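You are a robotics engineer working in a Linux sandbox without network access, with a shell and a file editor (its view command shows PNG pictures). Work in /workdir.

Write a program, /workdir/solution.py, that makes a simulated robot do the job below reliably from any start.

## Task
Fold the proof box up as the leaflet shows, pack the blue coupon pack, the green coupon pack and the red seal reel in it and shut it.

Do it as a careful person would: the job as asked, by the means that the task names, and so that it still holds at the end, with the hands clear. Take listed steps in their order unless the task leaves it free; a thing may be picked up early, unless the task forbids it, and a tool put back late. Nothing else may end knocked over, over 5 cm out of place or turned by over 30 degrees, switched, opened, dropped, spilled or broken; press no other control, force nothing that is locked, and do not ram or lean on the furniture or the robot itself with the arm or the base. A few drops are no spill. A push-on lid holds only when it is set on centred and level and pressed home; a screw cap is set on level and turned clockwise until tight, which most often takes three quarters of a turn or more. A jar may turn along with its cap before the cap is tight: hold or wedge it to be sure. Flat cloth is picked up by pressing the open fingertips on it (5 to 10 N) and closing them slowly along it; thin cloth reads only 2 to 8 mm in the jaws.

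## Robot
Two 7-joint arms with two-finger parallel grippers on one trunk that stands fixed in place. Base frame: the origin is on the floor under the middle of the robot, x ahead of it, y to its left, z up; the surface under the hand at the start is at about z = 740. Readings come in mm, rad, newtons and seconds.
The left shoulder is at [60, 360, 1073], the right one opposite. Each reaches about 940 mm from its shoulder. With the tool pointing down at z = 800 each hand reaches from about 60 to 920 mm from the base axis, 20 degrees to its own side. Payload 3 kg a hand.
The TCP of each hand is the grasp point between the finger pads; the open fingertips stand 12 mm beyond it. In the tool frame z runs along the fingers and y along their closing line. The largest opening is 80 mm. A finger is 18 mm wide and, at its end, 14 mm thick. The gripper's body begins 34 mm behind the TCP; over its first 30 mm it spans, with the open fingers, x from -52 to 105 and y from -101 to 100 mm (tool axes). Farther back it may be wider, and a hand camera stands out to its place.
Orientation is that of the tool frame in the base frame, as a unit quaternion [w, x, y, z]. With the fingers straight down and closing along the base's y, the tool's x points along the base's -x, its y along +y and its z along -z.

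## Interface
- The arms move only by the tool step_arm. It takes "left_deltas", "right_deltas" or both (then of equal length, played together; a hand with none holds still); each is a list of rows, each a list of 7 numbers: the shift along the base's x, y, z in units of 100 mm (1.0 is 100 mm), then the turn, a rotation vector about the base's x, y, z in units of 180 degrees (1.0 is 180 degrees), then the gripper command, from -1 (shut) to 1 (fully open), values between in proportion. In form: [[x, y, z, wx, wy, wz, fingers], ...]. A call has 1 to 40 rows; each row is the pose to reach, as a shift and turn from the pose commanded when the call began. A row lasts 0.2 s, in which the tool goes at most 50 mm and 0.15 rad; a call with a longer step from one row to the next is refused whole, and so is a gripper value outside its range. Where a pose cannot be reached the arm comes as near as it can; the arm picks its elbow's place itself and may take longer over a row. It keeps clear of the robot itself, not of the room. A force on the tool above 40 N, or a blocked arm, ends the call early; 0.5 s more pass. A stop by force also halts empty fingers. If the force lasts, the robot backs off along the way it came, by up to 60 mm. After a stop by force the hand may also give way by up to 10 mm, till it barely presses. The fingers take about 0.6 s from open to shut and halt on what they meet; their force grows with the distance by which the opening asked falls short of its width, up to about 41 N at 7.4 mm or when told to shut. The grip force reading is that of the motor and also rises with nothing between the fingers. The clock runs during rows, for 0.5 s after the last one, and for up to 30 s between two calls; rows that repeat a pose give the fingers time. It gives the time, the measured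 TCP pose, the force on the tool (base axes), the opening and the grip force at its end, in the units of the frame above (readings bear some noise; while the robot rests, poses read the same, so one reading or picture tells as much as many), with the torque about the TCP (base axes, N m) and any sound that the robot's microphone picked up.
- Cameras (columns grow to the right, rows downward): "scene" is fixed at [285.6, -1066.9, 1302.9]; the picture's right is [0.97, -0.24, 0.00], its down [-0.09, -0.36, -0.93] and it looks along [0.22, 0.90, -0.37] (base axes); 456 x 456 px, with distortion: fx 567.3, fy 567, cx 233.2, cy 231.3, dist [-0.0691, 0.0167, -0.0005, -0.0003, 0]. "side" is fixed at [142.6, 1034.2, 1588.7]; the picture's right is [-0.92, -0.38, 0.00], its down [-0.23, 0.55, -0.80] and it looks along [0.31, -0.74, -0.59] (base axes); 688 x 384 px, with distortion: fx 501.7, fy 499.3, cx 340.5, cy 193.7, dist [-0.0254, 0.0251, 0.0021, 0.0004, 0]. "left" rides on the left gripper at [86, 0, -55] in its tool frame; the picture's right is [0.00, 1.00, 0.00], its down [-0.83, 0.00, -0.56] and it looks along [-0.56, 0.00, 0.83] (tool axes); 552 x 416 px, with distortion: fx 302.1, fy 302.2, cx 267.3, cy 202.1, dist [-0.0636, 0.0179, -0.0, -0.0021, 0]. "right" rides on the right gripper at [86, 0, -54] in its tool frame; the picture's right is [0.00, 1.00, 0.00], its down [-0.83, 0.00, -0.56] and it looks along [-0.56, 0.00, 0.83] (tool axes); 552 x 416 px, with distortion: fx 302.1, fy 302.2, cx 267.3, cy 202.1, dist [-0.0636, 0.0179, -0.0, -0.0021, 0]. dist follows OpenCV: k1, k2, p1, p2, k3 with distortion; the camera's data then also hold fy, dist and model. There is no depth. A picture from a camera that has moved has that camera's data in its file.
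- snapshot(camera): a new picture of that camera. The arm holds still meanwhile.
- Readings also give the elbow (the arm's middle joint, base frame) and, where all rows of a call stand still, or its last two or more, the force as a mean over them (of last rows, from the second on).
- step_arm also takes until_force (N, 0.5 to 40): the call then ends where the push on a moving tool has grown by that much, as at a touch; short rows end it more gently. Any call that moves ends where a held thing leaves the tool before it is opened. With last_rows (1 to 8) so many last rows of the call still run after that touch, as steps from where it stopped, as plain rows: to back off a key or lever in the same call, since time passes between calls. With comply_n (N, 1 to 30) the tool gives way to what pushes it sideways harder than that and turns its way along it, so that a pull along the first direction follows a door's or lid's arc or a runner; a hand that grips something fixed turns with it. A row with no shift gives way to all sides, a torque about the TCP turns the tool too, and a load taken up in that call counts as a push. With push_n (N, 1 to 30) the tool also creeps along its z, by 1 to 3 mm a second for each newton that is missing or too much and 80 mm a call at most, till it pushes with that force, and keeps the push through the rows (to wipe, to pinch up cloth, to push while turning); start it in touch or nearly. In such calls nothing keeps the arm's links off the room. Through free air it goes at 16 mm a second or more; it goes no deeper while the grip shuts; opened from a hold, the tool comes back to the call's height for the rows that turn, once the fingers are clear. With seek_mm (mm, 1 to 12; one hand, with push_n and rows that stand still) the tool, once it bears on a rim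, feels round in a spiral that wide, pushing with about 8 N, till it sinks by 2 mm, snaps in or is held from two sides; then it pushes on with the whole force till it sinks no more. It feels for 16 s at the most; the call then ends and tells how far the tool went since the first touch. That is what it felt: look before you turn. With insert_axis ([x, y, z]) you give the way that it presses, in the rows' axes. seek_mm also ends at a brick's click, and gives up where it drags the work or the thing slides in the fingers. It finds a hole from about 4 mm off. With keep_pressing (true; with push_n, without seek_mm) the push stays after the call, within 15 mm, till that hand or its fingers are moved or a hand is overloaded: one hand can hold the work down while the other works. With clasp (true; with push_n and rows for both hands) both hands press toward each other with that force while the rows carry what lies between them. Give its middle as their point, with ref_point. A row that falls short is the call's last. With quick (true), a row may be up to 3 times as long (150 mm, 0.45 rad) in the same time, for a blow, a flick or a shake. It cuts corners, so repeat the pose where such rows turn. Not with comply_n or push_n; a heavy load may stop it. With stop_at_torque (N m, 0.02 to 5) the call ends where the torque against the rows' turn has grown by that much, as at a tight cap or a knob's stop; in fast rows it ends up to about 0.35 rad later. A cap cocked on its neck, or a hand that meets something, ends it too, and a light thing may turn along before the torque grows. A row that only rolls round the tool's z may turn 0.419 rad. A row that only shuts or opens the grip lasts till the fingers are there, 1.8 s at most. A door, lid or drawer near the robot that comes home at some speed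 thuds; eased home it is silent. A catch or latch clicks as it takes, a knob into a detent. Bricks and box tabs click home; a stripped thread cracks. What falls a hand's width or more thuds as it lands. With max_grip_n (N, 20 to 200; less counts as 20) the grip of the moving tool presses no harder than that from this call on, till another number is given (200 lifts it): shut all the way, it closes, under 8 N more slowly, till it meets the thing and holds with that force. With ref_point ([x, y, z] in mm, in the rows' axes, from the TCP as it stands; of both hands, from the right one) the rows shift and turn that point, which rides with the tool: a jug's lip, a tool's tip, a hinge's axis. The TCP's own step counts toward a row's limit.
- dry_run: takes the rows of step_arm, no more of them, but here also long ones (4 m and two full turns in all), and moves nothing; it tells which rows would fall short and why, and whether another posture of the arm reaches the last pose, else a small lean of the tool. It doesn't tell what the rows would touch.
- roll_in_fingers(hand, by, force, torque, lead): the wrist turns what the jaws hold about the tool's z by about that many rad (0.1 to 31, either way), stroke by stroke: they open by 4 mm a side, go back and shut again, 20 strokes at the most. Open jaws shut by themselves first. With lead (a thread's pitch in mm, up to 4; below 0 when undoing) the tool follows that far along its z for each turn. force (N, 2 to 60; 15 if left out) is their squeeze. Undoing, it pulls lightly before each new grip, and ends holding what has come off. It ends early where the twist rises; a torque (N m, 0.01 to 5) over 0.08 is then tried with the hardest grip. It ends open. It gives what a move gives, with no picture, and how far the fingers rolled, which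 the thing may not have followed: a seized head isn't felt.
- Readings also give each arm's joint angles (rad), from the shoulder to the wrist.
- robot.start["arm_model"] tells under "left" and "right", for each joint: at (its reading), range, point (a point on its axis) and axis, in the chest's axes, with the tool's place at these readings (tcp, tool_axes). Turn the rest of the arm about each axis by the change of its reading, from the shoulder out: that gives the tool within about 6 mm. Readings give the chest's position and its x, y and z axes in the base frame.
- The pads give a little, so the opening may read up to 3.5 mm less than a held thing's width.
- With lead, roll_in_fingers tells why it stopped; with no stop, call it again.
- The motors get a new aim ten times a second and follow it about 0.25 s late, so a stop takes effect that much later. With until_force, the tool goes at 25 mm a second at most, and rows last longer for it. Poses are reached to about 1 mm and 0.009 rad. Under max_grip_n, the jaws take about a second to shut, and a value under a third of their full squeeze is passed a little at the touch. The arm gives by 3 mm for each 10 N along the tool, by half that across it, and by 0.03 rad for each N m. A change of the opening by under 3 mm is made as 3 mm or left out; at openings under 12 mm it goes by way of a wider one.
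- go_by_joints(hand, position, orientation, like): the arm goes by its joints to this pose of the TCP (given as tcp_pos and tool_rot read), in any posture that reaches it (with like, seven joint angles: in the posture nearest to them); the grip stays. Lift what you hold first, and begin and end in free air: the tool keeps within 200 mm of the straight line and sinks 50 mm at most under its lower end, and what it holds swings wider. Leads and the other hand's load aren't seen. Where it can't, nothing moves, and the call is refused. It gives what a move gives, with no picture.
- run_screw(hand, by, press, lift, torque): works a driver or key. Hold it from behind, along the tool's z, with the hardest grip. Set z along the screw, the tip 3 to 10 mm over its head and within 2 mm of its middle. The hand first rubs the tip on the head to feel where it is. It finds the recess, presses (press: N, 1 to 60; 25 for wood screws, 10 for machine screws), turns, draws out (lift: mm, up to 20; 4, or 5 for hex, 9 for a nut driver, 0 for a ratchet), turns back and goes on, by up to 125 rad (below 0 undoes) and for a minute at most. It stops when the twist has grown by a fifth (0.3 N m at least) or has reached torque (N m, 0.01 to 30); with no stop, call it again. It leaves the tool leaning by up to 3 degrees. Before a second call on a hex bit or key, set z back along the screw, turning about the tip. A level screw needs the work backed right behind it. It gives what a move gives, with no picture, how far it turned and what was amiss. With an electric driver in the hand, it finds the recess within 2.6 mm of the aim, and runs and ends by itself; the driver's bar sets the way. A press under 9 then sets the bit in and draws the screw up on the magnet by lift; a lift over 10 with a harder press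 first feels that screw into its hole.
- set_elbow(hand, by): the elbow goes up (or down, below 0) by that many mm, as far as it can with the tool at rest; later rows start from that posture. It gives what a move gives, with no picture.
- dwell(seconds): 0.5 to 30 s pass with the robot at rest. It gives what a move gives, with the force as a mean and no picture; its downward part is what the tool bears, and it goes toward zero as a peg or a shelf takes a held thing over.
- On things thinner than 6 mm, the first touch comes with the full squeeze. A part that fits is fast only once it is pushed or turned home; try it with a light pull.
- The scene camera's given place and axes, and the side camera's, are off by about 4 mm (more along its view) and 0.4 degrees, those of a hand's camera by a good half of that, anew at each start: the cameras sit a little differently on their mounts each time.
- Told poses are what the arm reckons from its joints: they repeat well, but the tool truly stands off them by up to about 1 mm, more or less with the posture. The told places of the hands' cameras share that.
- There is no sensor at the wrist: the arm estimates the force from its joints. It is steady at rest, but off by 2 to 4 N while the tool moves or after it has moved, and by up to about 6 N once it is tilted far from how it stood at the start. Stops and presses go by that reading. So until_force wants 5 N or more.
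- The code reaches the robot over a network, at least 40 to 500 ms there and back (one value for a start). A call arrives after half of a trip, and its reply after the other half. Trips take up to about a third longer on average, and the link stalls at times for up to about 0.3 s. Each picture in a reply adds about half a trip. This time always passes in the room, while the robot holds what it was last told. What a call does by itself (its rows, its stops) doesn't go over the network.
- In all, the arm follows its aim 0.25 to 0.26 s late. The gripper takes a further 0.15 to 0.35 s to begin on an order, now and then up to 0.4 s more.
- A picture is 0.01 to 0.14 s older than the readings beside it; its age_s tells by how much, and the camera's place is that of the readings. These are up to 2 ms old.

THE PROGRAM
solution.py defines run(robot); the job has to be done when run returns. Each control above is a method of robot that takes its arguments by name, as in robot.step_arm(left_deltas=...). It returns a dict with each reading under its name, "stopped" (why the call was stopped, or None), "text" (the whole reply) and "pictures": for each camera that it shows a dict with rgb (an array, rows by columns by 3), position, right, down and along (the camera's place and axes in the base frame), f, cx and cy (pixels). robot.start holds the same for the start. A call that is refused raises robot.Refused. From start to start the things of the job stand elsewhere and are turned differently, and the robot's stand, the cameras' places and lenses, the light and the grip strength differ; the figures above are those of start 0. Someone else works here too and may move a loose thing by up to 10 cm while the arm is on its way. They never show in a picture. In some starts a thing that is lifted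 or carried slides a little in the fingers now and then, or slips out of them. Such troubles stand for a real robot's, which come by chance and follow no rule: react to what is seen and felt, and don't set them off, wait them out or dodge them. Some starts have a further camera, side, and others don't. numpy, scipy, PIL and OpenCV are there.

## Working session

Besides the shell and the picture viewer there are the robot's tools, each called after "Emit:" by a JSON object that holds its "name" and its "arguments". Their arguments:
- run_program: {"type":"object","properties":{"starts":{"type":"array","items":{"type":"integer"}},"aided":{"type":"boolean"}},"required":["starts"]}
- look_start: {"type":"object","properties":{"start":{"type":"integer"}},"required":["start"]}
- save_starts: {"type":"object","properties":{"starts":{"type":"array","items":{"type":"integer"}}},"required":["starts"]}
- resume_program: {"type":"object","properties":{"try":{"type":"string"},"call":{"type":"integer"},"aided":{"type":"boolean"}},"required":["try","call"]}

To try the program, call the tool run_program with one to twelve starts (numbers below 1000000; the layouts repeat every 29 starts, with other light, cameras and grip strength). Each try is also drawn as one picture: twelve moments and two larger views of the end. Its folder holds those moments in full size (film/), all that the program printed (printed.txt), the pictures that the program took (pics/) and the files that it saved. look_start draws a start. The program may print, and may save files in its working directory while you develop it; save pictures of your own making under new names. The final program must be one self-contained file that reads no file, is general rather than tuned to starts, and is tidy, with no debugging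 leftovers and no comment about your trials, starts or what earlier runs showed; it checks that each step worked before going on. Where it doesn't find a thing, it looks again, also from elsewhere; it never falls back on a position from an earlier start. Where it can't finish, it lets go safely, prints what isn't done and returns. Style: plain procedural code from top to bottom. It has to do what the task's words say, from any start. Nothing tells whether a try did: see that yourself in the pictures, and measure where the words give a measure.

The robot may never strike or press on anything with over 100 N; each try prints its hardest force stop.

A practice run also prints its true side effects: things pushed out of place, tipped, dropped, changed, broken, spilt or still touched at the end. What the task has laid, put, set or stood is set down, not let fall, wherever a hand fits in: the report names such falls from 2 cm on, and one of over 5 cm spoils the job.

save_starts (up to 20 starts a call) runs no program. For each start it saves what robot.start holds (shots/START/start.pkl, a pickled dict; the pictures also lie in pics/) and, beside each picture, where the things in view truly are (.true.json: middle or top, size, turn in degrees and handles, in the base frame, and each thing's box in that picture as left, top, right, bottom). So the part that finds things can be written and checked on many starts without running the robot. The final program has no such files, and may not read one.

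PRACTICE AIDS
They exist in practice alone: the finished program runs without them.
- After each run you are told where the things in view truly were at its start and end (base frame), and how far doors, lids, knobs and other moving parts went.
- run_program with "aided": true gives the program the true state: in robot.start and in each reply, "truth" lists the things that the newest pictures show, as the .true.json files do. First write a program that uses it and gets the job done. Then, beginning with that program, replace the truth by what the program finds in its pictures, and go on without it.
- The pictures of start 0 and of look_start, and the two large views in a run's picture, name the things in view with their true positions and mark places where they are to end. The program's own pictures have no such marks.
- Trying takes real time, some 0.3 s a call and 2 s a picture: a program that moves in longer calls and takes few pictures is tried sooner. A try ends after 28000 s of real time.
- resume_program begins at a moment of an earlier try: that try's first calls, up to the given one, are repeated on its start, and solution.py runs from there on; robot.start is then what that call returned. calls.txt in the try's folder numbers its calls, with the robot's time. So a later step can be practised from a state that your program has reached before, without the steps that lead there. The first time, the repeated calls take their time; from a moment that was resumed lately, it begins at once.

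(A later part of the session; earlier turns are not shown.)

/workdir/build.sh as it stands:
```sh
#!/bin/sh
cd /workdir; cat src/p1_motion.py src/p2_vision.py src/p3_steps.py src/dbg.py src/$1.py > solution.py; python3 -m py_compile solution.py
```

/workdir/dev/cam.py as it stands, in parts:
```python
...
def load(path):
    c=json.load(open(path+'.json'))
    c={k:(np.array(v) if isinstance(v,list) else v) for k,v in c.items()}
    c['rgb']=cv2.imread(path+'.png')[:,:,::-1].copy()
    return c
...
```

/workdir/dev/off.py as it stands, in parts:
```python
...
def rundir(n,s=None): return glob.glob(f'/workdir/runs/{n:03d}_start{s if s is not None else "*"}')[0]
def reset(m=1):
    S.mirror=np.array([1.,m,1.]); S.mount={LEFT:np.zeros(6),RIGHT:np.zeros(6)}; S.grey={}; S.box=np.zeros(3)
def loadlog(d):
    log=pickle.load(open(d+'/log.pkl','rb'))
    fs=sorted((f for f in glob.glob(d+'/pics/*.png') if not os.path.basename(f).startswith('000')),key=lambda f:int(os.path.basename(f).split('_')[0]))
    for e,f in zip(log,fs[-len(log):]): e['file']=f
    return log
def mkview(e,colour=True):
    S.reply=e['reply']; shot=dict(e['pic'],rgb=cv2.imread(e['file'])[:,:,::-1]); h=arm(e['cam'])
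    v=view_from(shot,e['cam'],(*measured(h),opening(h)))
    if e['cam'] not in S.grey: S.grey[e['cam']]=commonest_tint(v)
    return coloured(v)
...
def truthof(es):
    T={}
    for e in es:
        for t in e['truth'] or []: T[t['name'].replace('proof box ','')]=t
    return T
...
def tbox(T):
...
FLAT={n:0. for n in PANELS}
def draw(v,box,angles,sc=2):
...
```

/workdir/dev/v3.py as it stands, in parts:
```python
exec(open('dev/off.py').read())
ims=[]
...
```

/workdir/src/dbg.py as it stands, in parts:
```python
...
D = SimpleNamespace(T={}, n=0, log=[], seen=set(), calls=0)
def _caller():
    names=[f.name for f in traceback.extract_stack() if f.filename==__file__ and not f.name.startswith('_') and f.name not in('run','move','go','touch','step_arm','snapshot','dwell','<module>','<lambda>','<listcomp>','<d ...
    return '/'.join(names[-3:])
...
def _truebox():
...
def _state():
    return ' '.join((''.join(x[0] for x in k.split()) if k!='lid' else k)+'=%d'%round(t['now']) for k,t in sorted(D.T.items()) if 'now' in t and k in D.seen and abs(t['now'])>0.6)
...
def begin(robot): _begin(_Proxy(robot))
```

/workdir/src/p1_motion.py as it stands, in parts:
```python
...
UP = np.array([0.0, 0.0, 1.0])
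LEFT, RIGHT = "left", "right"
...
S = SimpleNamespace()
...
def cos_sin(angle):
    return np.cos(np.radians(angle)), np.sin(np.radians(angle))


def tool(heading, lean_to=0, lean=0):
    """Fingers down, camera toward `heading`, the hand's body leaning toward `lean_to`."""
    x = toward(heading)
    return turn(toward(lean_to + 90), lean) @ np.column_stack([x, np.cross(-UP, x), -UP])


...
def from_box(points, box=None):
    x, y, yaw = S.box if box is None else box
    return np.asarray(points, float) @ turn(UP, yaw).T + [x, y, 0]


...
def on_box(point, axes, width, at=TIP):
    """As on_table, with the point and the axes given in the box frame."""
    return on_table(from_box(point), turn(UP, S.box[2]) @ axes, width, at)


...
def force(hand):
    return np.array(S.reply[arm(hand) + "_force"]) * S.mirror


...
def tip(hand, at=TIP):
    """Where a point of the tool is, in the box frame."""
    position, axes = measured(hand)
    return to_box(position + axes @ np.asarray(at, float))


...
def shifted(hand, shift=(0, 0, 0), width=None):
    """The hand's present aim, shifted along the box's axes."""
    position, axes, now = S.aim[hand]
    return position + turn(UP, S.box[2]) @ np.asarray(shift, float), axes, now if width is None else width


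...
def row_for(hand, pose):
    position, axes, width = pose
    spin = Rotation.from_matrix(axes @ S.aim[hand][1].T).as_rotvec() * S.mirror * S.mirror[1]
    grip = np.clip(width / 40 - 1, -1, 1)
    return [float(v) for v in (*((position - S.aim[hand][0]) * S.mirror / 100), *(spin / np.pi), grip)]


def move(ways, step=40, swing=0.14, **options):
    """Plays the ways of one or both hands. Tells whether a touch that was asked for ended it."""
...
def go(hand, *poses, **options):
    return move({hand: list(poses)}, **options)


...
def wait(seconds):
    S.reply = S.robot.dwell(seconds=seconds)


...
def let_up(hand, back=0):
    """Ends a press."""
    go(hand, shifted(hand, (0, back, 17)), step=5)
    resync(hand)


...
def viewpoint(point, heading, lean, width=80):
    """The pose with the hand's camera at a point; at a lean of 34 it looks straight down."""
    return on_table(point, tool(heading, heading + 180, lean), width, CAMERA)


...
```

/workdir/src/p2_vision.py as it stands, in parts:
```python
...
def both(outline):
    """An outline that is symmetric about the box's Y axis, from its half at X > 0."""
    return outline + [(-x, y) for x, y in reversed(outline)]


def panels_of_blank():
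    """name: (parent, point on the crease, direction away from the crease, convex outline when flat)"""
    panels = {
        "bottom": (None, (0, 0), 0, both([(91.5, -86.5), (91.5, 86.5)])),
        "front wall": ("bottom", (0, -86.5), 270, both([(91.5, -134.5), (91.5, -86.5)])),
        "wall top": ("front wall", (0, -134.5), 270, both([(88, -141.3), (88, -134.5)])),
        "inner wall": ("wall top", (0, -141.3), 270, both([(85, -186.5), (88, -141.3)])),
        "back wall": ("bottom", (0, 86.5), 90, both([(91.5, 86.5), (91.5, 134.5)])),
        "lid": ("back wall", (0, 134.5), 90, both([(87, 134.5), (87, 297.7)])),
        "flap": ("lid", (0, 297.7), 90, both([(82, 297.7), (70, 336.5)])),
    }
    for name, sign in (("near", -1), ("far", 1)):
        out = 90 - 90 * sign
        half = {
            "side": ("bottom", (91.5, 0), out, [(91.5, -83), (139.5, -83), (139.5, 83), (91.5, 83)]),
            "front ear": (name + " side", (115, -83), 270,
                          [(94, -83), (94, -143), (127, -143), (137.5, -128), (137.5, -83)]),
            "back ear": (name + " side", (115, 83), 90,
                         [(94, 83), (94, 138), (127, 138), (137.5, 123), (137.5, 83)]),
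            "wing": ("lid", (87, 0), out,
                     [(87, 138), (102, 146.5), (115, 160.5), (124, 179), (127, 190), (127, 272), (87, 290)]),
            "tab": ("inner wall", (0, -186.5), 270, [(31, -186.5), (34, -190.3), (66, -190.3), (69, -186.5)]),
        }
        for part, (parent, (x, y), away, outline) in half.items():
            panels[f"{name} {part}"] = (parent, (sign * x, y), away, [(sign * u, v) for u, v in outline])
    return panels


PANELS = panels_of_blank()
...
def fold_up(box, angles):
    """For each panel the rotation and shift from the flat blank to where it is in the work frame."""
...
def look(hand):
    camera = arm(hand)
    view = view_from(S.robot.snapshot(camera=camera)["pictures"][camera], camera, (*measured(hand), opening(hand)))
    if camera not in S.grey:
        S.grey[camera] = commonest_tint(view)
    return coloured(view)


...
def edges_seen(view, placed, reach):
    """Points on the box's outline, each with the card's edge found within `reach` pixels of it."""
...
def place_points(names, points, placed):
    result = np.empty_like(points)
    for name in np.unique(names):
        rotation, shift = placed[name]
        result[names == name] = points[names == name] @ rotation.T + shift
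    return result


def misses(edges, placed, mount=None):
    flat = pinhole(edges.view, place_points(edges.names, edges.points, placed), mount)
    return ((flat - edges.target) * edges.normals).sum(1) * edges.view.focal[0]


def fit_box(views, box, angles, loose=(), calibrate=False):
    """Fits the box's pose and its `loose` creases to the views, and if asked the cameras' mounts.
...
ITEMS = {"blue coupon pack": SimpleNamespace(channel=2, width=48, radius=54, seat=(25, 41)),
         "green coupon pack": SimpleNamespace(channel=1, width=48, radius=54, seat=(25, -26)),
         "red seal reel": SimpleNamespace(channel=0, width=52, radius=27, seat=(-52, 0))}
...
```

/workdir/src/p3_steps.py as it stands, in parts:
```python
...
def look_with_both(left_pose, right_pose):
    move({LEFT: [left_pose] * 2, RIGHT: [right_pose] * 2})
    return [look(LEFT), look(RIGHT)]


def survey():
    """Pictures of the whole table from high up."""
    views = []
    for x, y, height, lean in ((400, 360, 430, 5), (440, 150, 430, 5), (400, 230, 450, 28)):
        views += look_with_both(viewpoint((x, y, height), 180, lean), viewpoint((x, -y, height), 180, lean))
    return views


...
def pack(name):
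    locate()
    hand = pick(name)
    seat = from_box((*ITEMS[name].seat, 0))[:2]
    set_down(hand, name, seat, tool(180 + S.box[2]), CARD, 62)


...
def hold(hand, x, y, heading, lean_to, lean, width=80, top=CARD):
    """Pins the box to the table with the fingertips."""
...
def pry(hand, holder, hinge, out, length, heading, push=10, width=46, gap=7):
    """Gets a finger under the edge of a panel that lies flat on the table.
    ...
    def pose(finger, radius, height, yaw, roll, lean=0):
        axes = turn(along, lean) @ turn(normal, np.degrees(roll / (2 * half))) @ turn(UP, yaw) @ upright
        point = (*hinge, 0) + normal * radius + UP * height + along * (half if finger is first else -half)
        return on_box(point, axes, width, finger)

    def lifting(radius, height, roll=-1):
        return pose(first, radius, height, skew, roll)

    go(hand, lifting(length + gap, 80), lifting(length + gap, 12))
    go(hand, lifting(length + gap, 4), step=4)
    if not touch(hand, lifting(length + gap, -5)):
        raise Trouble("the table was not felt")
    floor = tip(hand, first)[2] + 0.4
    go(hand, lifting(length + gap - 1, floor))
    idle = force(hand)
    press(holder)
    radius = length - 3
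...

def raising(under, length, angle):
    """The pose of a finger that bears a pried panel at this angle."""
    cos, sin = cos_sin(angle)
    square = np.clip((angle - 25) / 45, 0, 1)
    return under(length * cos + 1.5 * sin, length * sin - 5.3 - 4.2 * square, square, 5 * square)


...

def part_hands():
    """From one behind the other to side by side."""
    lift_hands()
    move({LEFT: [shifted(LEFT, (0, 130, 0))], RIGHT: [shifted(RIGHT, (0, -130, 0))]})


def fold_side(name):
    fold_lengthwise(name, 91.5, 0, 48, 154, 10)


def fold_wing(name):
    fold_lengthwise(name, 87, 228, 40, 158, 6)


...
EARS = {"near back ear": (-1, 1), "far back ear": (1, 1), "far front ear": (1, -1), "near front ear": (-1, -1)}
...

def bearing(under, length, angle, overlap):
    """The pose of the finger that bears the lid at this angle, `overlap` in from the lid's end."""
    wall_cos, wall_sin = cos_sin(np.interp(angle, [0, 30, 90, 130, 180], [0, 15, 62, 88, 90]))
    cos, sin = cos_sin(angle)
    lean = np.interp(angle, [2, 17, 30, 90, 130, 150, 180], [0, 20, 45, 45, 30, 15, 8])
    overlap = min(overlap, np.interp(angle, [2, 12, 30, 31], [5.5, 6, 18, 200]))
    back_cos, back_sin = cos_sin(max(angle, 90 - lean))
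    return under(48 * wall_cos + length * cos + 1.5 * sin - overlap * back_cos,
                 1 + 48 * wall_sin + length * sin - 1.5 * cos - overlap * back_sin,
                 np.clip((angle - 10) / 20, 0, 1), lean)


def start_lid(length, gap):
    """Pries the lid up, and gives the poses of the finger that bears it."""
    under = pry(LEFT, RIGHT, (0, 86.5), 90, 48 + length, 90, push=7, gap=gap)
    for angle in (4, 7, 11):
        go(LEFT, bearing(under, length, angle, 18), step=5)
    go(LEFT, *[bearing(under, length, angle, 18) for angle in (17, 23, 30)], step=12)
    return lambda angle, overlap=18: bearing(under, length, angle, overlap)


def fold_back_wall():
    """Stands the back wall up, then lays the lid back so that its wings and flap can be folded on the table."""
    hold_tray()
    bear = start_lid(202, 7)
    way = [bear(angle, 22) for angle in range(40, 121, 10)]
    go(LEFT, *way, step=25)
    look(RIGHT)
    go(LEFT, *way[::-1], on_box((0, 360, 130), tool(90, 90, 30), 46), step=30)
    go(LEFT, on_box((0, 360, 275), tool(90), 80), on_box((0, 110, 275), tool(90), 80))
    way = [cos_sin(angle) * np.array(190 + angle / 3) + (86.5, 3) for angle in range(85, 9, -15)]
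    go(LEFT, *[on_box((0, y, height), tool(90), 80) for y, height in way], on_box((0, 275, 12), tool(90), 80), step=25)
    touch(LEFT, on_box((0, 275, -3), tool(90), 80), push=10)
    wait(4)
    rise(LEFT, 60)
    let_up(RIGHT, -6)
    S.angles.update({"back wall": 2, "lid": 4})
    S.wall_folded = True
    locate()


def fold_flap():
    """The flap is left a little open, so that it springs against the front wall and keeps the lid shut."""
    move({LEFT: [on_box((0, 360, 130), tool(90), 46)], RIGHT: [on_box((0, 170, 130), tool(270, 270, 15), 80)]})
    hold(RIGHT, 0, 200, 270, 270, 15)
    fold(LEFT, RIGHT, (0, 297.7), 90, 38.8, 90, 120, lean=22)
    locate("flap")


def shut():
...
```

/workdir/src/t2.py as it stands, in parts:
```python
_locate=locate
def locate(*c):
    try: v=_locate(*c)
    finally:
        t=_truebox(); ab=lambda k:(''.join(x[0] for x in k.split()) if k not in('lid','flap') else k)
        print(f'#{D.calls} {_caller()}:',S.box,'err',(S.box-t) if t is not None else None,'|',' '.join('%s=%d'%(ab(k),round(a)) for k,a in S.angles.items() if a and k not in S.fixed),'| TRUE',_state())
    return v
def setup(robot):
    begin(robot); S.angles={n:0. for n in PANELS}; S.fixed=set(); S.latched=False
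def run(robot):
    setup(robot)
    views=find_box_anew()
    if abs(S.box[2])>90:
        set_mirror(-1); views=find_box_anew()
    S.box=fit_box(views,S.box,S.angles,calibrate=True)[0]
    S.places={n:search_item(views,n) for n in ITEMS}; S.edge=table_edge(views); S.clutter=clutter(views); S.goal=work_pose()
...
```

```bash
cd /workdir; tail -24 runs/056_start22/calls.txt | tr '\n' ';'; cat runs/053_start22/printed.txt | cut -c1-200 | head -20; python3 dev/m.py 3 1.3 56:f-2,f-1,-1
```

```text
180 294.1 s step_arm;181 294.2 s snapshot;182 294.4 s snapshot;183 298.4 s step_arm;184 299.6 s step_arm;185 300.6 s step_arm;186 302.3 s step_arm;187 303.5 s step_arm;188 304.9 s step_arm;189 305.9 s step_arm;190 307.5 s step_arm;191 308.3 s step_arm;192 309.5 s step_arm;193 311.1 s step_arm;194 311.9 s step_arm;195 312.7 s step_arm;196 313.4 s step_arm;197 314.4 s step_arm;198 315.5 s step_arm;199 316.5 s step_arm;200 317.6 s step_arm;201 318.8 s step_arm;202 320.9 s step_arm;203 320.9 s snapshot;[306] grip r tip [  0.1 -83.1  26.6] err [ 0.1 -0.1 -0.4] rot 0.1 F [-2.   1.4 -2. ] w 9.4 
[307] shift r tip [  0.4 -83.3  27.1] err [ 0.4 -0.3 -0.4] rot 0.2 F [-0.3  1.7 -0.2] w 9.4 
   TRUE  [ 510.6 -113.5   -0.3] tilt 0 fw=89 iw=90 lbe=88 lfe=90 ls=90 rbe=87 rs=89 wt=89
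crack z 0.9 e 1.3 [7. 7. 6. 5. 8. 4.]
   TRUE 9 [ 511.4 -114.1   -0.5] tilt 0 fw=90 iw=90 lbe=88 ls=90 lid=5 rbe=87 rs=89 wt=89
   TRUE 25 [ 511.7 -115.9   -0.6] tilt 0 fw=91 iw=90 lbe=88 ls=90 lid=25 lf=5 rbe=87 rs=89 wt=89
   TRUE 65 [ 511.7 -115.9   -0.6] tilt 0 fw=90 iw=89 lbe=88 ls=90 lid=31 lf=2 rbe=87 rs=89 wt=90
   TRUE 95 [ 511.6 -115.8   -0.5] tilt 0 bw=28 fw=90 iw=89 lbe=88 ls=90 lid=80 lf=1 rs=89 wt=90
   TRUE 110 [ 511.6 -115.8   -0.5] tilt 0 bw=24 fw=90 iw=89 lbe=88 lid=102 lf=1 rbe=87 rs=89 wt=90
   TRUE 50 [ 511.7 -115.9   -0.6] tilt 0 fw=90 iw=89 lbe=88 ls=90 lid=47 lf=1 rbe=87 rs=89 wt=90
   TRUE off [ 511.6 -115.8   -0.5] tilt 0 bw=12 fw=90 iw=89 lbe=88 ls=90 lid=47 lf=1 rbe=87 rs=89 wt=90
   TRUE  [ 511.6 -115.8   -0.5] tilt 0 bw=12 fw=90 iw=89 lbe=88 ls=90 lid=47 lf=1 rbe=87 rs=89 wt=90
   TRUE 60 [ 511.6 -115.7   -0.5] tilt 0 fw=90 iw=89 lbe=88 ls=90 lid=36 lf=4 rbe=87 rs=89 wt=90
   TRUE flat [ 511.6 -115.7   -0.5] tilt 0 fw=90 iw=89 lbe=88 ls=90 rbe=87 rs=89 wt=90
   TRUE up [ 511.6 -115.7   -0.5] tilt 0 bw=2 fw=90 iw=89 lbe=88 ls=90 lid=5 rbe=87 rs=89 wt=90
   TRUE free [ 510.9 -115.2   -0.6] tilt 0 bw=2 fw=89 iw=89 lbe=88 ls=90 lid=5 rbe=87 rs=89 wt=90
   TRUE  [ 511.  -115.1   -0.6] tilt 0 fw=89 iw=89 lfe=90 ls=90 lid=5 rfe=90 rs=89 wt=90
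   TRUE  [ 511.  -115.1   -0.6] tilt 0 fw=89 iw=89 lfe=90 ls=90 lid=5 rfe=90 rs=89 wt=90
(593, 2496, 3) 3
```

View /workdir/dev/a.png

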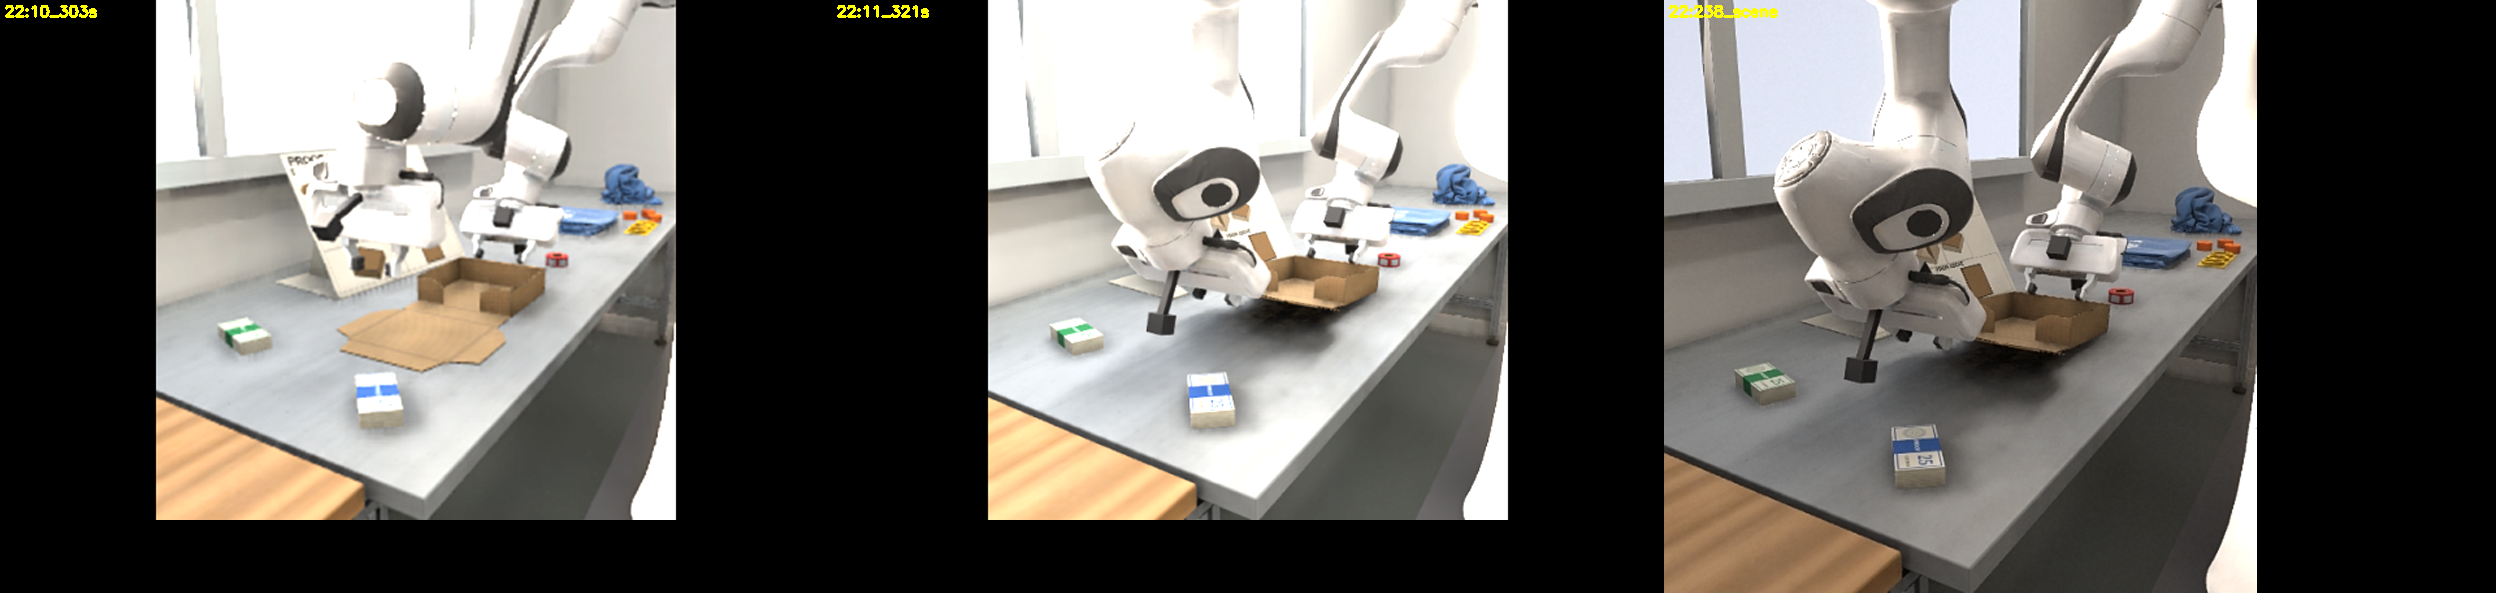

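```bash
cd /workdir; python3 - <<'E'
p='src/p3_steps.py'; s=open(p).read()
a=s.index('def bearing('); b=s.index('def fold_back_wall')
s=s[:a]+'''def bearing(under, length, angle, overlap):
    """The pose of the finger that bears the lid at this angle, `overlap` in from the lid's end."""
    wall_cos, wall_sin = cos_sin(np.interp(angle, [0, 30, 90, 130, 180], [0, 18, 64, 88, 90]))
    cos, sin = cos_sin(angle)
    lean = np.interp(angle, [2, 8, 14, 20, 90, 130, 150, 180], [0, 10, 30, 45, 45, 30, 15, 8])
    back_cos, back_sin = cos_sin(max(angle, 90 - lean))
    return under(48 * wall_cos + length * cos + 1.5 * sin - overlap * back_cos,
                 1 + 48 * wall_sin + length * sin - 1.5 * cos - overlap * back_sin,
                 np.clip((angle - 18) / 12, 0, 1), lean)


def start_lid(length, gap):
    """Gets the fingers under the lid's end and raises it a little. Gives a function for their poses."""
    def under(outward, height, _square, lean):
        return on_box((0, 86.5 + outward, height), tool(90, 90, lean), 46, (-9, 0, 12))

    wall, lid = np.radians([S.angles["back wall"], S.angles["lid"]])
    if 48 * np.sin(wall) + length * np.sin(wall + lid) > 12:
        go(LEFT, under(length + 80, 80, 1, 25), under(length + 80, 15, 1, 25))
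        go(LEFT, under(length + 70, 3, 1, 25), under(length + 43, 3, 1, 25), step=8)
        go(LEFT, *[bearing(under, length, angle, 18) for angle in (14, 17, 20, 25, 30)], step=10)
    else:
        under = pry(LEFT, RIGHT, (0, 86.5), 90, 48 + length, 90, push=6.5, gap=gap)
        for angle in (4, 7, 10):
            go(LEFT, bearing(under, length, angle, 5.5), step=5)
        go(LEFT, *[bearing(under, length, angle, 5.5) for angle in (12, 14, 17, 20)],
           bearing(under, length, 25, 12), bearing(under, length, 30, 18), step=10)
    return lambda angle, overlap: bearing(under, length, angle, overlap)


'''+s[b:]
open(p,'w').write(s)
p='src/dbg.py'; s=open(p).read()
s+='''
_locate=locate
def locate(*c):
    try: v=_locate(*c)
    finally:
        t=_truebox(); ab=lambda k:(''.join(x[0] for x in k.split()) if k not in('lid','flap') else k)
        print(f'#{D.calls} {_caller().replace("/locate","")}:',S.box,'err',(S.box-t) if t is not None else None,'|',' '.join('%s=%d'%(ab(k),round(a)) for k,a in S.angles.items() if a and k not in S.fixed),'| TRUE',_state())
        D.states[D.calls]=pickle.loads(pickle.dumps({k:v for k,v in vars(S).items() if k not in('robot','reply')})); pickle.dump(D.states,open('states.pkl','wb'))
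    return v
D.states={}
def _resume(robot,run,call):
    begin(robot); st=pickle.load(open(f'/workdir/runs/{run}/states.pkl','rb'))[call]; vars(S).update(st); D.calls=call
def _peek(h,tag=''):
    look(h); print('  peek',D.calls,tag,_truebox(),_state(),'tilt',D.T['proof box']['tilt'],force(LEFT),force(RIGHT))
'''
open(p,'w').write(s)
p='src/t2.py'; s=open(p).read()
s=s[s.index('def setup'):]
open(p,'w').write(s)
E
sed -i 's/^    look(RIGHT)$/    _peek(RIGHT)/' src/p3_steps.py
cat > src/t3.py <<'E'
def run(robot):
    begin(robot); D.calls=182; S.angles={n:0. for n in PANELS}; S.fixed=set(EARS)|{'front wall','wall top','inner wall'}; S.latched=True
    S.angles.update({n:90. for n in S.fixed|{'near side','far side'}})
    S.box=np.array([505.9,-106.8,0.3]); S.mount={'left': np.array([ 0.9,  1.2,  6. , -0.1,  0.1, -0.1]), 'right': np.array([ 0.2, -1.8,  2.8,  0.1, -0.1, -0.1])}
    S.places={'blue coupon pack': np.array([431.5, 333. ]), 'green coupon pack': np.array([720.8, 274.6]), 'red seal reel': np.array([ 464.8, -418.1])}
    try:
        survey(); locate()
        fold_back_wall(); fold_wing('near wing'); fold_wing('far wing'); fold_flap()
        for n in ITEMS: pack(n)
        locate(); shut()
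    except Trouble as e:
        print('TROUBLE',D.calls,e); print([(f.name,f.lineno) for f in traceback.extract_tb(e.__traceback__)]); robot.snapshot(camera='scene')
E
./build.sh t3
cat > dev/v4.py <<'E'
exec(open('dev/off.py').read())
reset(); log=loadlog(rundir(56,22)); 
for i,e in enumerate(log): print(i,e['call'],e['who'],end='; ')
[mkview(e) for e in log[:2]]
es=[e for e in log if 'calibrate' in e['who']]; vs=[mkview(e) for e in es]; T=truthof(es); tb=tbox(T)
b,_,q=fit_box(vs,tb,FLAT,calibrate=True); print(b-tb,q,S.mount)
pl=fold_up(b,FLAT); rows={}
for v in vs:
    e=edges_seen(v,pl,4); m=misses(e,pl); d=np.linalg.norm(place_points(e.names,e.points,pl)-v.position,axis=1)
    print(np.round(v.position),len(m),m.mean().round(2),m.std().round(2))
    for n,p,x in zip(e.names,e.points,-m*d/302):
        rows.setdefault((n.replace('near ','').replace('far ',''),int(abs(p[0])//15*15),int(p[1]//15*15)),[]).append(x)
print({k:round(np.mean(v),1) for k,v in sorted(rows.items()) if len(v)>3})
cv2.imwrite('dev/a.png',np.hstack([draw(v,b,FLAT,1.8) for v in vs[4:6]]))
E
python3 dev/v4.py | sed 's/np.str_//g; s/np.float64//g'
```

```text
0 2 find_box_anew/survey; 1 3 find_box_anew/survey; 2 5 find_box_anew/survey; 3 6 find_box_anew/survey; 4 8 find_box_anew/survey; 5 9 find_box_anew/survey; 6 11 locate/locate; 7 12 locate/locate; 8 22 slide_box/locate/locate; 9 23 slide_box/locate/locate; 10 25 calibrate_cameras; 11 26 calibrate_cameras; 12 28 calibrate_cameras; 13 29 calibrate_cameras; 14 31 calibrate_cameras; 15 32 calibrate_cameras; 16 35 locate/locate; 17 36 locate/locate; 18 66 fold_lengthwise/locate/locate; 19 67 fold_lengthwise/locate/locate; 20 96 fold_lengthwise/locate/locate; 21 97 fold_lengthwise/locate/locate; 22 130 fold_ears/locate/locate; 23 131 fold_ears/locate/locate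; 24 158 raise_front/locate/locate; 25 159 raise_front/locate/locate; 26 181 roll_front/locate/locate; 27 182 roll_front/locate/locate; [14.1  0.6  1.5] 0.08139534883720931 {'left': array([-0.5,  2.3, -5.4, -0.1, -0. ,  0. ]), 'right': array([0., 0., 0., 0., 0., 0.])}
[449. 108. 310.] 14 -0.69 1.07
[ 448. -154.  309.] 0 nan nan
[501. 242. 270.] 70 0.25 2.67
[ 507. -308.  269.] 0 nan nan
[501. 242. 150.] 53 -0.05 1.34
[ 507. -308.  149.] 0 nan nan
{('flap', 0, 330): (-0.9), ('flap', 15, 330): (-0.8), ('flap', 30, 330): (0.8), ('flap', 45, 330): (1.4), ('flap', 60, 330): (0.3), ('inner wall', 15, -195): (-7.6), ('wing', 120, 180): (1.6), ('wing', 120, 195): (0.9), ('wing', 120, 210): (1.5), ('wing', 120, 225): (1.4), ('wing', 120, 240): (0.5), ('wing', 120, 255): (1.2)}/workdir/dev/v4.py:10: RuntimeWarning: Mean of empty slice.
  print(np.round(v.position),len(m),m.mean().round(2),m.std().round(2))
numpy/_core/_methods.py:144: RuntimeWarning: invalid value encountered in scalar divide
  ret = ret.dtype.type(ret / rcount)
numpy/_core/_methods.py:222: RuntimeWarning: Degrees of freedom <= 0 for slice
  ret = _var(a, axis=axis, dtype=dtype, out=out, ddof=ddof,
numpy/_core/_methods.py:180: RuntimeWarning: invalid value encountered in divide
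  arrmean = um.true_divide(arrmean, div, out=arrmean,
numpy/_core/_methods.py:214: RuntimeWarning: invalid value encountered in scalar divide
  ret = ret.dtype.type(ret / rcount)
```

Emit:
{"name": "resume_program", "arguments": {"try": "runs/056_start22", "call": 182, "aided": true}}

```text
start 22: the program ran to its end; ended at 369 s after 50 calls; force stops 0; side effects: proof box lid is still touched; picture: runs/057_start22/film.png
truly, at the start (base frame, mm): proof box middle [510.0, -61.0, 741.0], turned 1.0 degrees; blue coupon pack middle [430.0, 335.0, 750.0], turned 130.0 degrees; proof box inside top [510.0, -59.0, 743.0], turned 1.0 degrees; green coupon pack middle [722.0, 280.0, 750.0], turned 160.0 degrees; red seal reel middle [462.0, -420.0, 751.0], turned 150.0 degrees; leaflet middle [796.0, -174.0, 873.0], turned -97.0 degrees; proof box right front ear middle [627.0, -172.0, 741.0], turned to -0.0 degrees (shut 90.0, open 0.0); proof box inner wall middle [512.0, -226.0, 741.0], turned to 0.0 degrees (shut 90.0, open 0.0); proof box wall top middle [512.0, -199.0, 741.0], turned to -0.0 degrees (shut 90.0, open 0.0); proof box front wall middle [511.0, -172.0, 741.0], turned to -0.0 degrees (shut 90.0, open 0.0); proof box lid flap middle [506.0, 256.0, 741.0], turned to 0.0 degrees (shut 90.0, open 0.0); proof box lid middle [507.0, 155.0, 741.0], turned to 0.0 degrees (shut 90.0, open 0.0); proof box right side middle [626.0, -60.0, 741.0], turned to 0.0 degrees (shut 90.0, open 0.0); proof box left lid wing middle [402.0, 157.0, 741.0], turned to 0.0 degrees (shut 90.0, open 0.0); proof box left front ear middle [396.0, -175.0, 741.0], turned to -0.0 degrees (shut 90.0, open 0.0); proof box right lid wing middle [613.0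, 160.0, 741.0], turned to 0.0 degrees (shut 90.0, open 0.0)
truly, at the end (base frame, mm): proof box middle [505.0, -109.0, 746.0], turned 0.0 degrees; blue coupon pack middle [430.0, 335.0, 750.0], turned 130.0 degrees; proof box inside top [505.0, -107.0, 748.0], turned 0.0 degrees; green coupon pack middle [722.0, 280.0, 750.0], turned 160.0 degrees; red seal reel middle [462.0, -420.0, 751.0], turned 150.0 degrees; proof box lid middle [506.0, 108.0, 743.0], turned to 1.9 degrees (shut 90.0, open 0.0); proof box right lid wing middle [612.0, 110.0, 743.0], turned to 0.2 degrees (shut 90.0, open 0.0); proof box lid flap middle [506.0, 208.0, 745.0], turned to 1.0 degrees (shut 90.0, open 0.0); proof box left lid wing middle [400.0, 111.0, 743.0], turned to 0.2 degrees (shut 90.0, open 0.0); proof box back wall middle [506.0, 2.0, 742.0], turned to 1.7 degrees (shut 90.0, open 0.0); proof box right back ear middle [571.0, -23.0, 767.0], turned to 86.9 degrees (shut 90.0, open 0.0); proof box left back ear middle [441.0, -23.0, 767.0], turned to 87.3 degrees (shut 90.0, open 0.0); proof box right side middle [597.0, -108.0, 770.0], turned to 89.2 degrees (shut 90.0, open 0.0); proof box left side middle [414.0, -107.0, 770.0], turned to 89.2 degrees (shut 90.0, open 0.0); proof box inner wall middle [505.0, -187.0, 774.0], turned to 90.8 degrees (shut 90.0, open 0.0); proof box right front ear middle [568.0, -191.0, 774.0], turned to 89.6 degrees (shut 90.0, open 0.0)
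truly, parts that move: proof box right front ear turns from 90 (shut) to 0 (open) degrees: -0 at the start, -24 to 144.7 on the way, 89.6 at the end; proof box inner wall turns from 90 (shut) to 0 (open) degrees: 0 at the start, 0 to 108.3 on the way, 90.8 at the end; proof box wall top turns from 90 (shut) to 0 (open) degrees: -0 at the start, -0 to 97.3 on the way, 88.3 at the end; proof box front wall turns from 90 (shut) to 0 (open) degrees: -0 at the start, -0 to 91.5 on the way, 89.4 at the end; proof box lid flap turns from 90 (shut) to 0 (open) degrees: 0 at the start, 0 to 3.1 on the way, 1 at the end; proof box lid turns from 90 (shut) to 0 (open) degrees: 0 at the start, -0.1 to 38.8 on the way, 1.9 at the end; proof box right side turns from 90 (shut) to 0 (open) degrees: 0 at the start, 0 to 144.7 on the way, 89.2 at the end; proof box left lid wing turns from 90 (shut) to 0 (open) degrees: 0 at the start, 0 to 0.2 on the way, 0.2 at the end
#194 locate: [ 506.7 -109.1    0.4] err [ 2.  -1.4  0.2] | ns=90 fs=91 | TRUE fw=89 iw=91 lfe=90 ls=89 rbe=87 rfe=90 rs=89 wt=88
  peek 216  [ 506.3 -110.1    0.6] fw=90 iw=91 lfe=91 ls=89 lid=39 lf=1 rfe=91 rs=89 wt=88 tilt 0 [0.4 0.8 0.6] [-3.8 -2.3 20.7]
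#227 fold_back_wall: [ 507.7 -110.1    0.3] err [ 2.  -1.2  0.3] | bw=-1 lid=8 ns=89 fs=91 | TRUE fw=89 iw=91 lfe=90 ls=89 lid=4 lf=1 rbe=87 rfe=90 rs=89 wt=88
  #231 [369] fold_wing/fold_lengthwise/hold  left hand out of reach, approached as far as the arm can: row 3 (row 3: the arm would meet the other arm; short by 3.0 mm and 0.0 rad) ('l', [543.0, 118.0, 760.0], [0.4, -0.4, 1.1])
TROUBLE 231 a pose is out of reach
[('run', 1157), ('fold_wing', 878), ('fold_lengthwise', 861), ('hold', 772), ('touch', 164), ('go', 160), ('move', 155)]
```

```bash
cd /workdir; sed -i "s/if not os.path.basename(f).startswith('000')),key/if not os.path.basename(f).startswith('000') and 'scene' not in f),key/" dev/off.py; python3 dev/v4.py 2>&1| sed 's/np.str_//g; s/np.float64//g' | cut -d';' -f29-
cat > src/t4.py <<'E'
def dry(ways):
    n=max(map(len,ways.values()))
    r=S.robot.dry_run(**{h+'_deltas':[row_for(h,p) for p in w+w[-1:]*(n-len(w))] for h,w in ways.items()})
    return r['text']
def run(robot):
    begin(robot); first=True
    for x0 in (410,500,570):
        S.box=np.array([x0,0,0.]); move({LEFT:[viewpoint((x0-55,130,310),180,15)],RIGHT:[viewpoint((x0-55,-130,310),180,15)]})
        for sign in (-1,1):
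            out=90-90*sign; res=[]
            for y in (0,30,60,90,120,150):
                hand,holder=(LEFT,RIGHT) if sign>0 else (RIGHT,LEFT); aside={LEFT:130,RIGHT:-130}
                H=tool(180,out+180,20); at=(-9*sign*-1,0,12)
                hw=[on_box((-sign*50,y+aside[holder],130),H,60),on_box((-sign*40,y,60),H,60,at),on_box((-sign*40,y,3),H,60,at)]
                f=lambda X,z,l,dy=0: on_box((sign*X,y+dy,z),tool(180,out,l),46)
                fw=[f(150,130,0,aside[hand]),f(150,60,0),f(150,60,0),f(150,0,0),f(125,28,2),f(99,40,5),f(80,30,20),f(66,18,28),f(99,40,5),f(125,60,0)]
                t=dry({hand:fw,holder:hw})
                if first: print(t[:600]); first=False
                import re
                m=re.findall(r'row (\d+): ([^;]*); short by ([\d.]+)',t)
                res.append((y,sorted({(int(a),b[-9:],round(float(c))) for a,b,c in m})[:3] if m else ('ok' if 'short' not in t else t[:200])))
            print(x0,sign,res)
E
./build.sh t4
```

```text
 [0.8 0.3 0.1] 0.9185336048879837 {'left': array([ 0.9,  1.2,  6. , -0.1,  0.1, -0.1]), 'right': array([ 0.2, -1.8,  2.9,  0.1, -0.1, -0.1])}
[449. 108. 310.] 154 0.04 0.79
[ 448. -154.  309.] 140 -0.08 1.25
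[501. 242. 270.] 171 -0.09 0.67
[ 507. -308.  269.] 191 0.17 0.68
[501. 242. 150.] 141 -0.25 1.0
[ 507. -308.  149.] 178 -0.12 1.31
{('back ear', 105, 135): (-0.9), ('back ear', 120, 120): (-1.0), ('back ear', 120, 135): (-1.0), ('back ear', 135, 75): (-0.5), ('back ear', 135, 90): (-0.4), ('back ear', 135, 105): (-0.6), ('flap', 0, 330): (0.1), ('flap', 15, 330): (0.1), ('flap', 30, 330): (0.1), ('flap', 45, 330): (0.1), ('flap', 60, 315): (0.3), ('flap', 60, 330): (0.2), ('flap', 75, 300): (0.0), ('flap', 75, 315): (0.3), ('front ear', 90, -150): (-0.4), ('front ear', 105, -150): (0.1), ('front ear', 120, -150): (-0.4), ('front ear', 135, -135): (-1.9), ('front ear', 135, -120): (-0.3), ('front ear', 135, -105): (-0.3), ('front ear', 135, -90): (-0.1), ('inner wall', 0, -195): (1.1), ('inner wall', 15, -195): (1.1), ('inner wall', 30, -195): (1.3), ('inner wall', 45, -195): (1.8), ('inner wall', 60, -195): (1.3), ('inner wall', 75, -195): (1.0), ('inner wall', 75, -180): (0.5), ('inner wall', 75, -165): (0.5), ('inner wall', 75, -150): (0.2), ('lid', 75, 285): (0.6), ('side', 135, -90): (-0.5), ('side', 135, -75): (-0.4), ('side', 135, -60): (-0.3), ('side', 135, -45): (-0.3), ('side', 135, -30): (-0.3), ('side', 135, -15): (-0.4), ('side', 135, 0): (-0.4), ('side', 135, 15): (-0.5), ('side', 135, 30): (-0.6), ('side', 135, 45): (-0.5), ('side', 135, 60): (-0.6), ('side', 135, 75): (-0.9), ('tab', 30, -195): (-0.2), ('tab', 45, -195): (0.1), ('tab', 60, -195): (0.0), ('wall top', 75, -150): (0.7), ('wing', 90, 135): (-0.3), ('wing', 90, 270): (1.1), ('wing', 90, 285): (0.6), ('wing', 105, 150): (-0.8), ('wing', 105, 165): (-0.9), ('wing', 105, 270): (1.8), ('wing', 120, 165): (-0.1), ('wing', 120, 180): (-0.1), ('wing', 120, 195): (-0.7), ('wing', 120, 210): (-0.5), ('wing',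 120, 225): (-0.4), ('wing', 120, 240): (-0.4), ('wing', 120, 255): (-0.4), ('wing', 120, 270): (2.0)}
```

Emit:
{"name": "resume_program", "arguments": {"try": "runs/054_start23", "call": 1}}

```text
start 23: the program ran to its end; ended at 22 s after 39 calls; force stops 0; side effects: none; picture: runs/058_start23/film.png
truly, at the start (base frame, mm): proof box middle [379.0, -131.0, 741.0], turned -10.0 degrees; blue coupon pack middle [337.0, 336.0, 750.0], turned -132.0 degrees; proof box inside top [380.0, -129.0, 743.0], turned -10.0 degrees; green coupon pack middle [329.0, 477.0, 750.0], turned -114.0 degrees; red seal reel middle [490.0, -344.0, 751.0], turned -74.0 degrees; proof box right front ear middle [474.0, -261.0, 741.0], turned to -0.0 degrees (shut 90.0, open 0.0); leaflet middle [682.0, 134.0, 873.0], turned -83.0 degrees; proof box right side middle [493.0, -150.0, 741.0], turned to 0.0 degrees (shut 90.0, open 0.0); proof box lid flap middle [433.0, 182.0, 741.0], turned to 0.0 degrees (shut 90.0, open 0.0); proof box front wall middle [361.0, -240.0, 741.0], turned to -0.0 degrees (shut 90.0, open 0.0); proof box wall top middle [356.0, -267.0, 741.0], turned to -0.0 degrees (shut 90.0, open 0.0); proof box inner wall middle [352.0, -293.0, 741.0], turned to 0.0 degrees (shut 90.0, open 0.0); proof box right back ear middle [512.0, -41.0, 741.0], turned to 0.0 degrees (shut 90.0, open 0.0); proof box lid middle [416.0, 83.0, 741.0], turned to 0.0 degrees (shut 90.0, open 0.0); proof box right lid wing middle [521.0, 68.0, 741.0], turned to 0.0 degrees (shut 90.0, open 0.0); proof box back wall middle [398.0, -21.0, 741.0], turned to -0.0 degrees (shut 90.0, open 0.0)
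truly, at the end (base frame, mm): proof box middle [379.0, -131.0, 741.0], turned -10.0 degrees; blue coupon pack middle [337.0, 336.0, 750.0], turned -132.0 degrees; proof box inside top [380.0, -129.0, 743.0], turned -10.0 degrees; green coupon pack middle [329.0, 477.0, 750.0], turned -114.0 degrees; red seal reel middle [490.0, -344.0, 751.0], turned -74.0 degrees; leaflet middle [682.0, 134.0, 873.0], turned -83.0 degrees; proof box right lid wing middle [521.0, 68.0, 741.0], turned to 0.0 degrees (shut 90.0, open 0.0); proof box right side middle [493.0, -150.0, 741.0], turned to 0.0 degrees (shut 90.0, open 0.0); proof box right back ear middle [512.0, -41.0, 741.0], turned to 0.0 degrees (shut 90.0, open 0.0); proof box lid flap middle [433.0, 182.0, 741.0], turned to 0.0 degrees (shut 90.0, open 0.0); proof box right front ear middle [474.0, -261.0, 741.0], turned to -0.0 degrees (shut 90.0, open 0.0); proof box lid middle [416.0, 83.0, 741.0], turned to 0.0 degrees (shut 90.0, open 0.0); proof box back wall middle [398.0, -21.0, 741.0], turned to -0.0 degrees (shut 90.0, open 0.0); proof box front wall middle [361.0, -240.0, 741.0], turned to -0.0 degrees (shut 90.0, open 0.0); proof box wall top middle [356.0, -267.0, 741.0], turned to -0.0 degrees (shut 90.0, open 0.0); proof box left lid wing middle [313.0, 104.0, 741.0], turned to 0.0 degrees (shut 90.0, open 0.0)
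truly, parts that move: proof box right front ear turns from 90 (shut) to 0 (open) degrees: -0 at the start, -0 to -0 on the way, -0 at the end; proof box right side turns from 90 (shut) to 0 (open) degrees: 0 at the start, 0 to 0 on the way, 0 at the end; proof box lid flap turns from 90 (shut) to 0 (open) degrees: 0 at the start, 0 to 0 on the way, 0 at the end; proof box front wall turns from 90 (shut) to 0 (open) degrees: -0 at the start, -0 to -0 on the way, -0 at the end; proof box wall top turns from 90 (shut) to 0 (open) degrees: -0 at the start, -0 to -0 on the way, -0 at the end; proof box inner wall turns from 90 (shut) to 0 (open) degrees: 0 at the start, 0 to 0 on the way, 0 at the end; proof box right back ear turns from 90 (shut) to 0 (open) degrees: 0 at the start, 0 to 0 on the way, 0 at the end; proof box lid turns from 90 (shut) to 0 (open) degrees: 0 at the start, 0 to 0 on the way, 0 at the end
every row is in reach
410 -1 [(0, 'ok'), (30, 'ok'), (60, 'ok'), (90, 'ok'), (120, 'ok'), (150, 'ok')]
410 1 [(0, 'ok'), (30, 'ok'), (60, 'ok'), (90, 'ok'), (120, 'ok'), (150, 'ok')]
500 -1 [(0, 'ok'), (30, 'ok'), (60, 'ok'), (90, 'ok'), (120, 'ok'), (150, 'ok')]
500 1 [(0, 'ok'), (30, 'ok'), (60, 'ok'), (90, 'ok'), (120, 'ok'), (150, 'ok')]
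570 -1 [(0, [(6, 'other arm', 21)]), (30, [(6, 'other arm', 21)]), (60, [(6, 'other arm', 19)]), (90, [(6, 'other arm', 14)]), (120, [(6, 'other arm', 8)]), (150, [(10, 'other arm', 32)])]
570 1 [(0, 'ok'), (30, 'ok'), (60, 'ok'), (90, 'ok'), (120, 'ok'), (150, 'ok')]
```

```bash
cd /workdir; python3 - <<'E'
p='src/p2_vision.py'; s=open(p).read()
s=s.replace("both([(85, -186.5), (88, -141.3)])","both([(85.5, -187.3), (88.3, -141.3)])")
s=s.replace("(127, -143), (137.5, -128), (137.5, -83)","(127, -143), (137.5, -125), (137.5, -83)")
s=s.replace("[(94, 83), (94, 138), (127, 138), (137.5, 123), (137.5, 83)]","[(94, 83), (94, 137.3), (127, 137.3), (137.5, 121), (137.5, 83)]")
s=s.replace("(102, 146.5), (115, 160.5), (124, 179), (127, 190), (127, 272), (87, 290)","(102, 147), (115, 161.5), (124, 179), (127, 192), (127, 275), (87, 290.5)")
open(p,'w').write(s)
p='src/p3_steps.py'; s=open(p).read()
a=s.index('def raising('); b=s.index('def part_hands')
s=s[:a]+'''def raising(under, length, angle, lean=0):
    """The pose of a finger that bears a pried panel at this angle."""
    cos, sin = cos_sin(angle)
    square = np.clip((angle - 25) / 45, 0, 1)
    overlap = 5.3 + 4.2 * square
    back_cos, back_sin = cos_sin(max(angle, 90 - lean))
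    return under(length * cos + 1.5 * sin - overlap * back_cos,
                 length * sin - overlap * back_sin + 1.5 * max(0, -cos), square, lean)


def fold(hand, holder, hinge, out, length, heading, most, lean=28, seconds=6):
    """Folds a flat panel up and on to the angle `most`, from which it springs back to stand."""
    under = pry(hand, holder, hinge, out, length, heading)
    for angle in np.degrees(6.5 / length) + np.array([4, 9, 15, 22]):
        go(hand, raising(under, length, angle), step=3)
    angles = [40, 48, 56, 64, 72, 81, 90, *np.linspace(100, most, 9)]
    way = [raising(under, length, angle, np.interp(angle, [32, 64, 90, 130], [0, 0.65, 0.85, 1]) * lean) for angle in angles]
    go(hand, *way, step=8)
    wait(seconds)
    go(hand, *way[-2:5:-1], under(length * 0.6, length * 0.8, 1, 20), under(length * 0.6 + 15, 80, 1, 20), step=12)
    let_up(holder)


def fold_lengthwise(name, x, y, length, most, seconds):
    """Folds a side or a wing; the hands stand one behind the other and lean apart."""
    sign = 1 if name.startswith("far") else -1
    far = LEFT if from_box((0, y, 0))[1] > 0 else RIGHT
    near = RIGHT if far == LEFT else LEFT
    hand, holder = (far, near) if sign > 0 else (near, far)
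    out = 90 - 90 * sign
    aside = {LEFT: 130, RIGHT: -130}
    ready = {hand: (sign * (x + length + 5), 60, tool(180, out, 12)), holder: (-sign * 50, 80, tool(180, out + 180, 20))}
    move({h: [on_box((at, y + aside[h], 130), axes, 60), on_box((at, y + aside[h] / 2, 80), axes, 60), on_box((at, y, z), axes, 60)]
          for h, (at, z, axes) in ready.items()})
    hold(holder, -sign * 40, y, 180, out + 180, 20)
    fold(hand, holder, (sign * x, y), out, length, 180, most, seconds=seconds)
    move({h: [shifted(h, UP * (85 - tip(h)[2])), shifted(h, (0, aside[h], 130 - tip(h)[2]))] for h in aside})
    locate(name)


'''+s[s.index('def fold_side'):]
s=s.replace("go(hand, lifting(length + gap, 80), lifting(length + gap, 12))","go(hand, lifting(length + gap, 45), lifting(length + gap, 12))")
s=s.replace("move({LEFT: [on_box((0, 360, 130), tool(90), 46)], RIGHT: [on_box((0, 170","move({LEFT: [on_box((0, 355, 130), tool(90), 46)], RIGHT: [on_box((0, 170")
open(p,'w').write(s)
E
cat > src/t4.py <<'E'
import re
def dry(ways):
    n=max(map(len,ways.values()))
    r=S.robot.dry_run(**{h+'_deltas':[row_for(h,p) for p in w+w[-1:]*(n-len(w))] for h,w in ways.items()})
    return r['text']
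def run(robot):
    begin(robot)
    for x0 in (400,500,570):
        S.box=np.array([x0,0,0.]); move({LEFT:[viewpoint((x0-55,130,310),180,15)],RIGHT:[viewpoint((x0-55,-130,310),180,15)]})
        for sign in (-1,1):
            out=90-90*sign; res=[]
            for y,m in ((90,20),(114,0),(114,20),(135,0),(135,20)):
                hand,holder=(LEFT,RIGHT) if sign>0 else (RIGHT,LEFT); aside={LEFT:130,RIGHT:-130}
                H=tool(180,out+180,20); at=(9*sign,0,12); d={RIGHT:m,LEFT:0}
                hw=[on_box((-sign*50+d[holder],y+aside[holder],130),H,60),on_box((-sign*50+d[holder],y,80),H,60),on_box((-sign*40+d[holder],y,3),H,60,at)]
                f=lambda X,z,l,dy=0: on_box((sign*X+d[hand],y+dy,z),tool(180,out,l),46)
                fw=[f(132,130,12,aside[hand]),f(132,60,12),f(132,60,12),f(143,45,0),f(143,0,0),f(130,17,0),f(118,24,9),f(110,28,18),f(97,36,24),f(66,18,28),f(120,32,20),f(135,80,20)]
                t=dry({hand:fw,holder:hw})
                mm=re.findall(r'row (\d+): ([^;]*); short by ([\d.]+)',t)
                res.append((y,m,sorted({(int(a),b[-9:],round(float(c))) for a,b,c in mm})[:3] if mm else ('ok' if 'short' not in t else t[:200])))
            print(x0,sign,res)
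E
./build.sh t4
```

```text
(no output)
```

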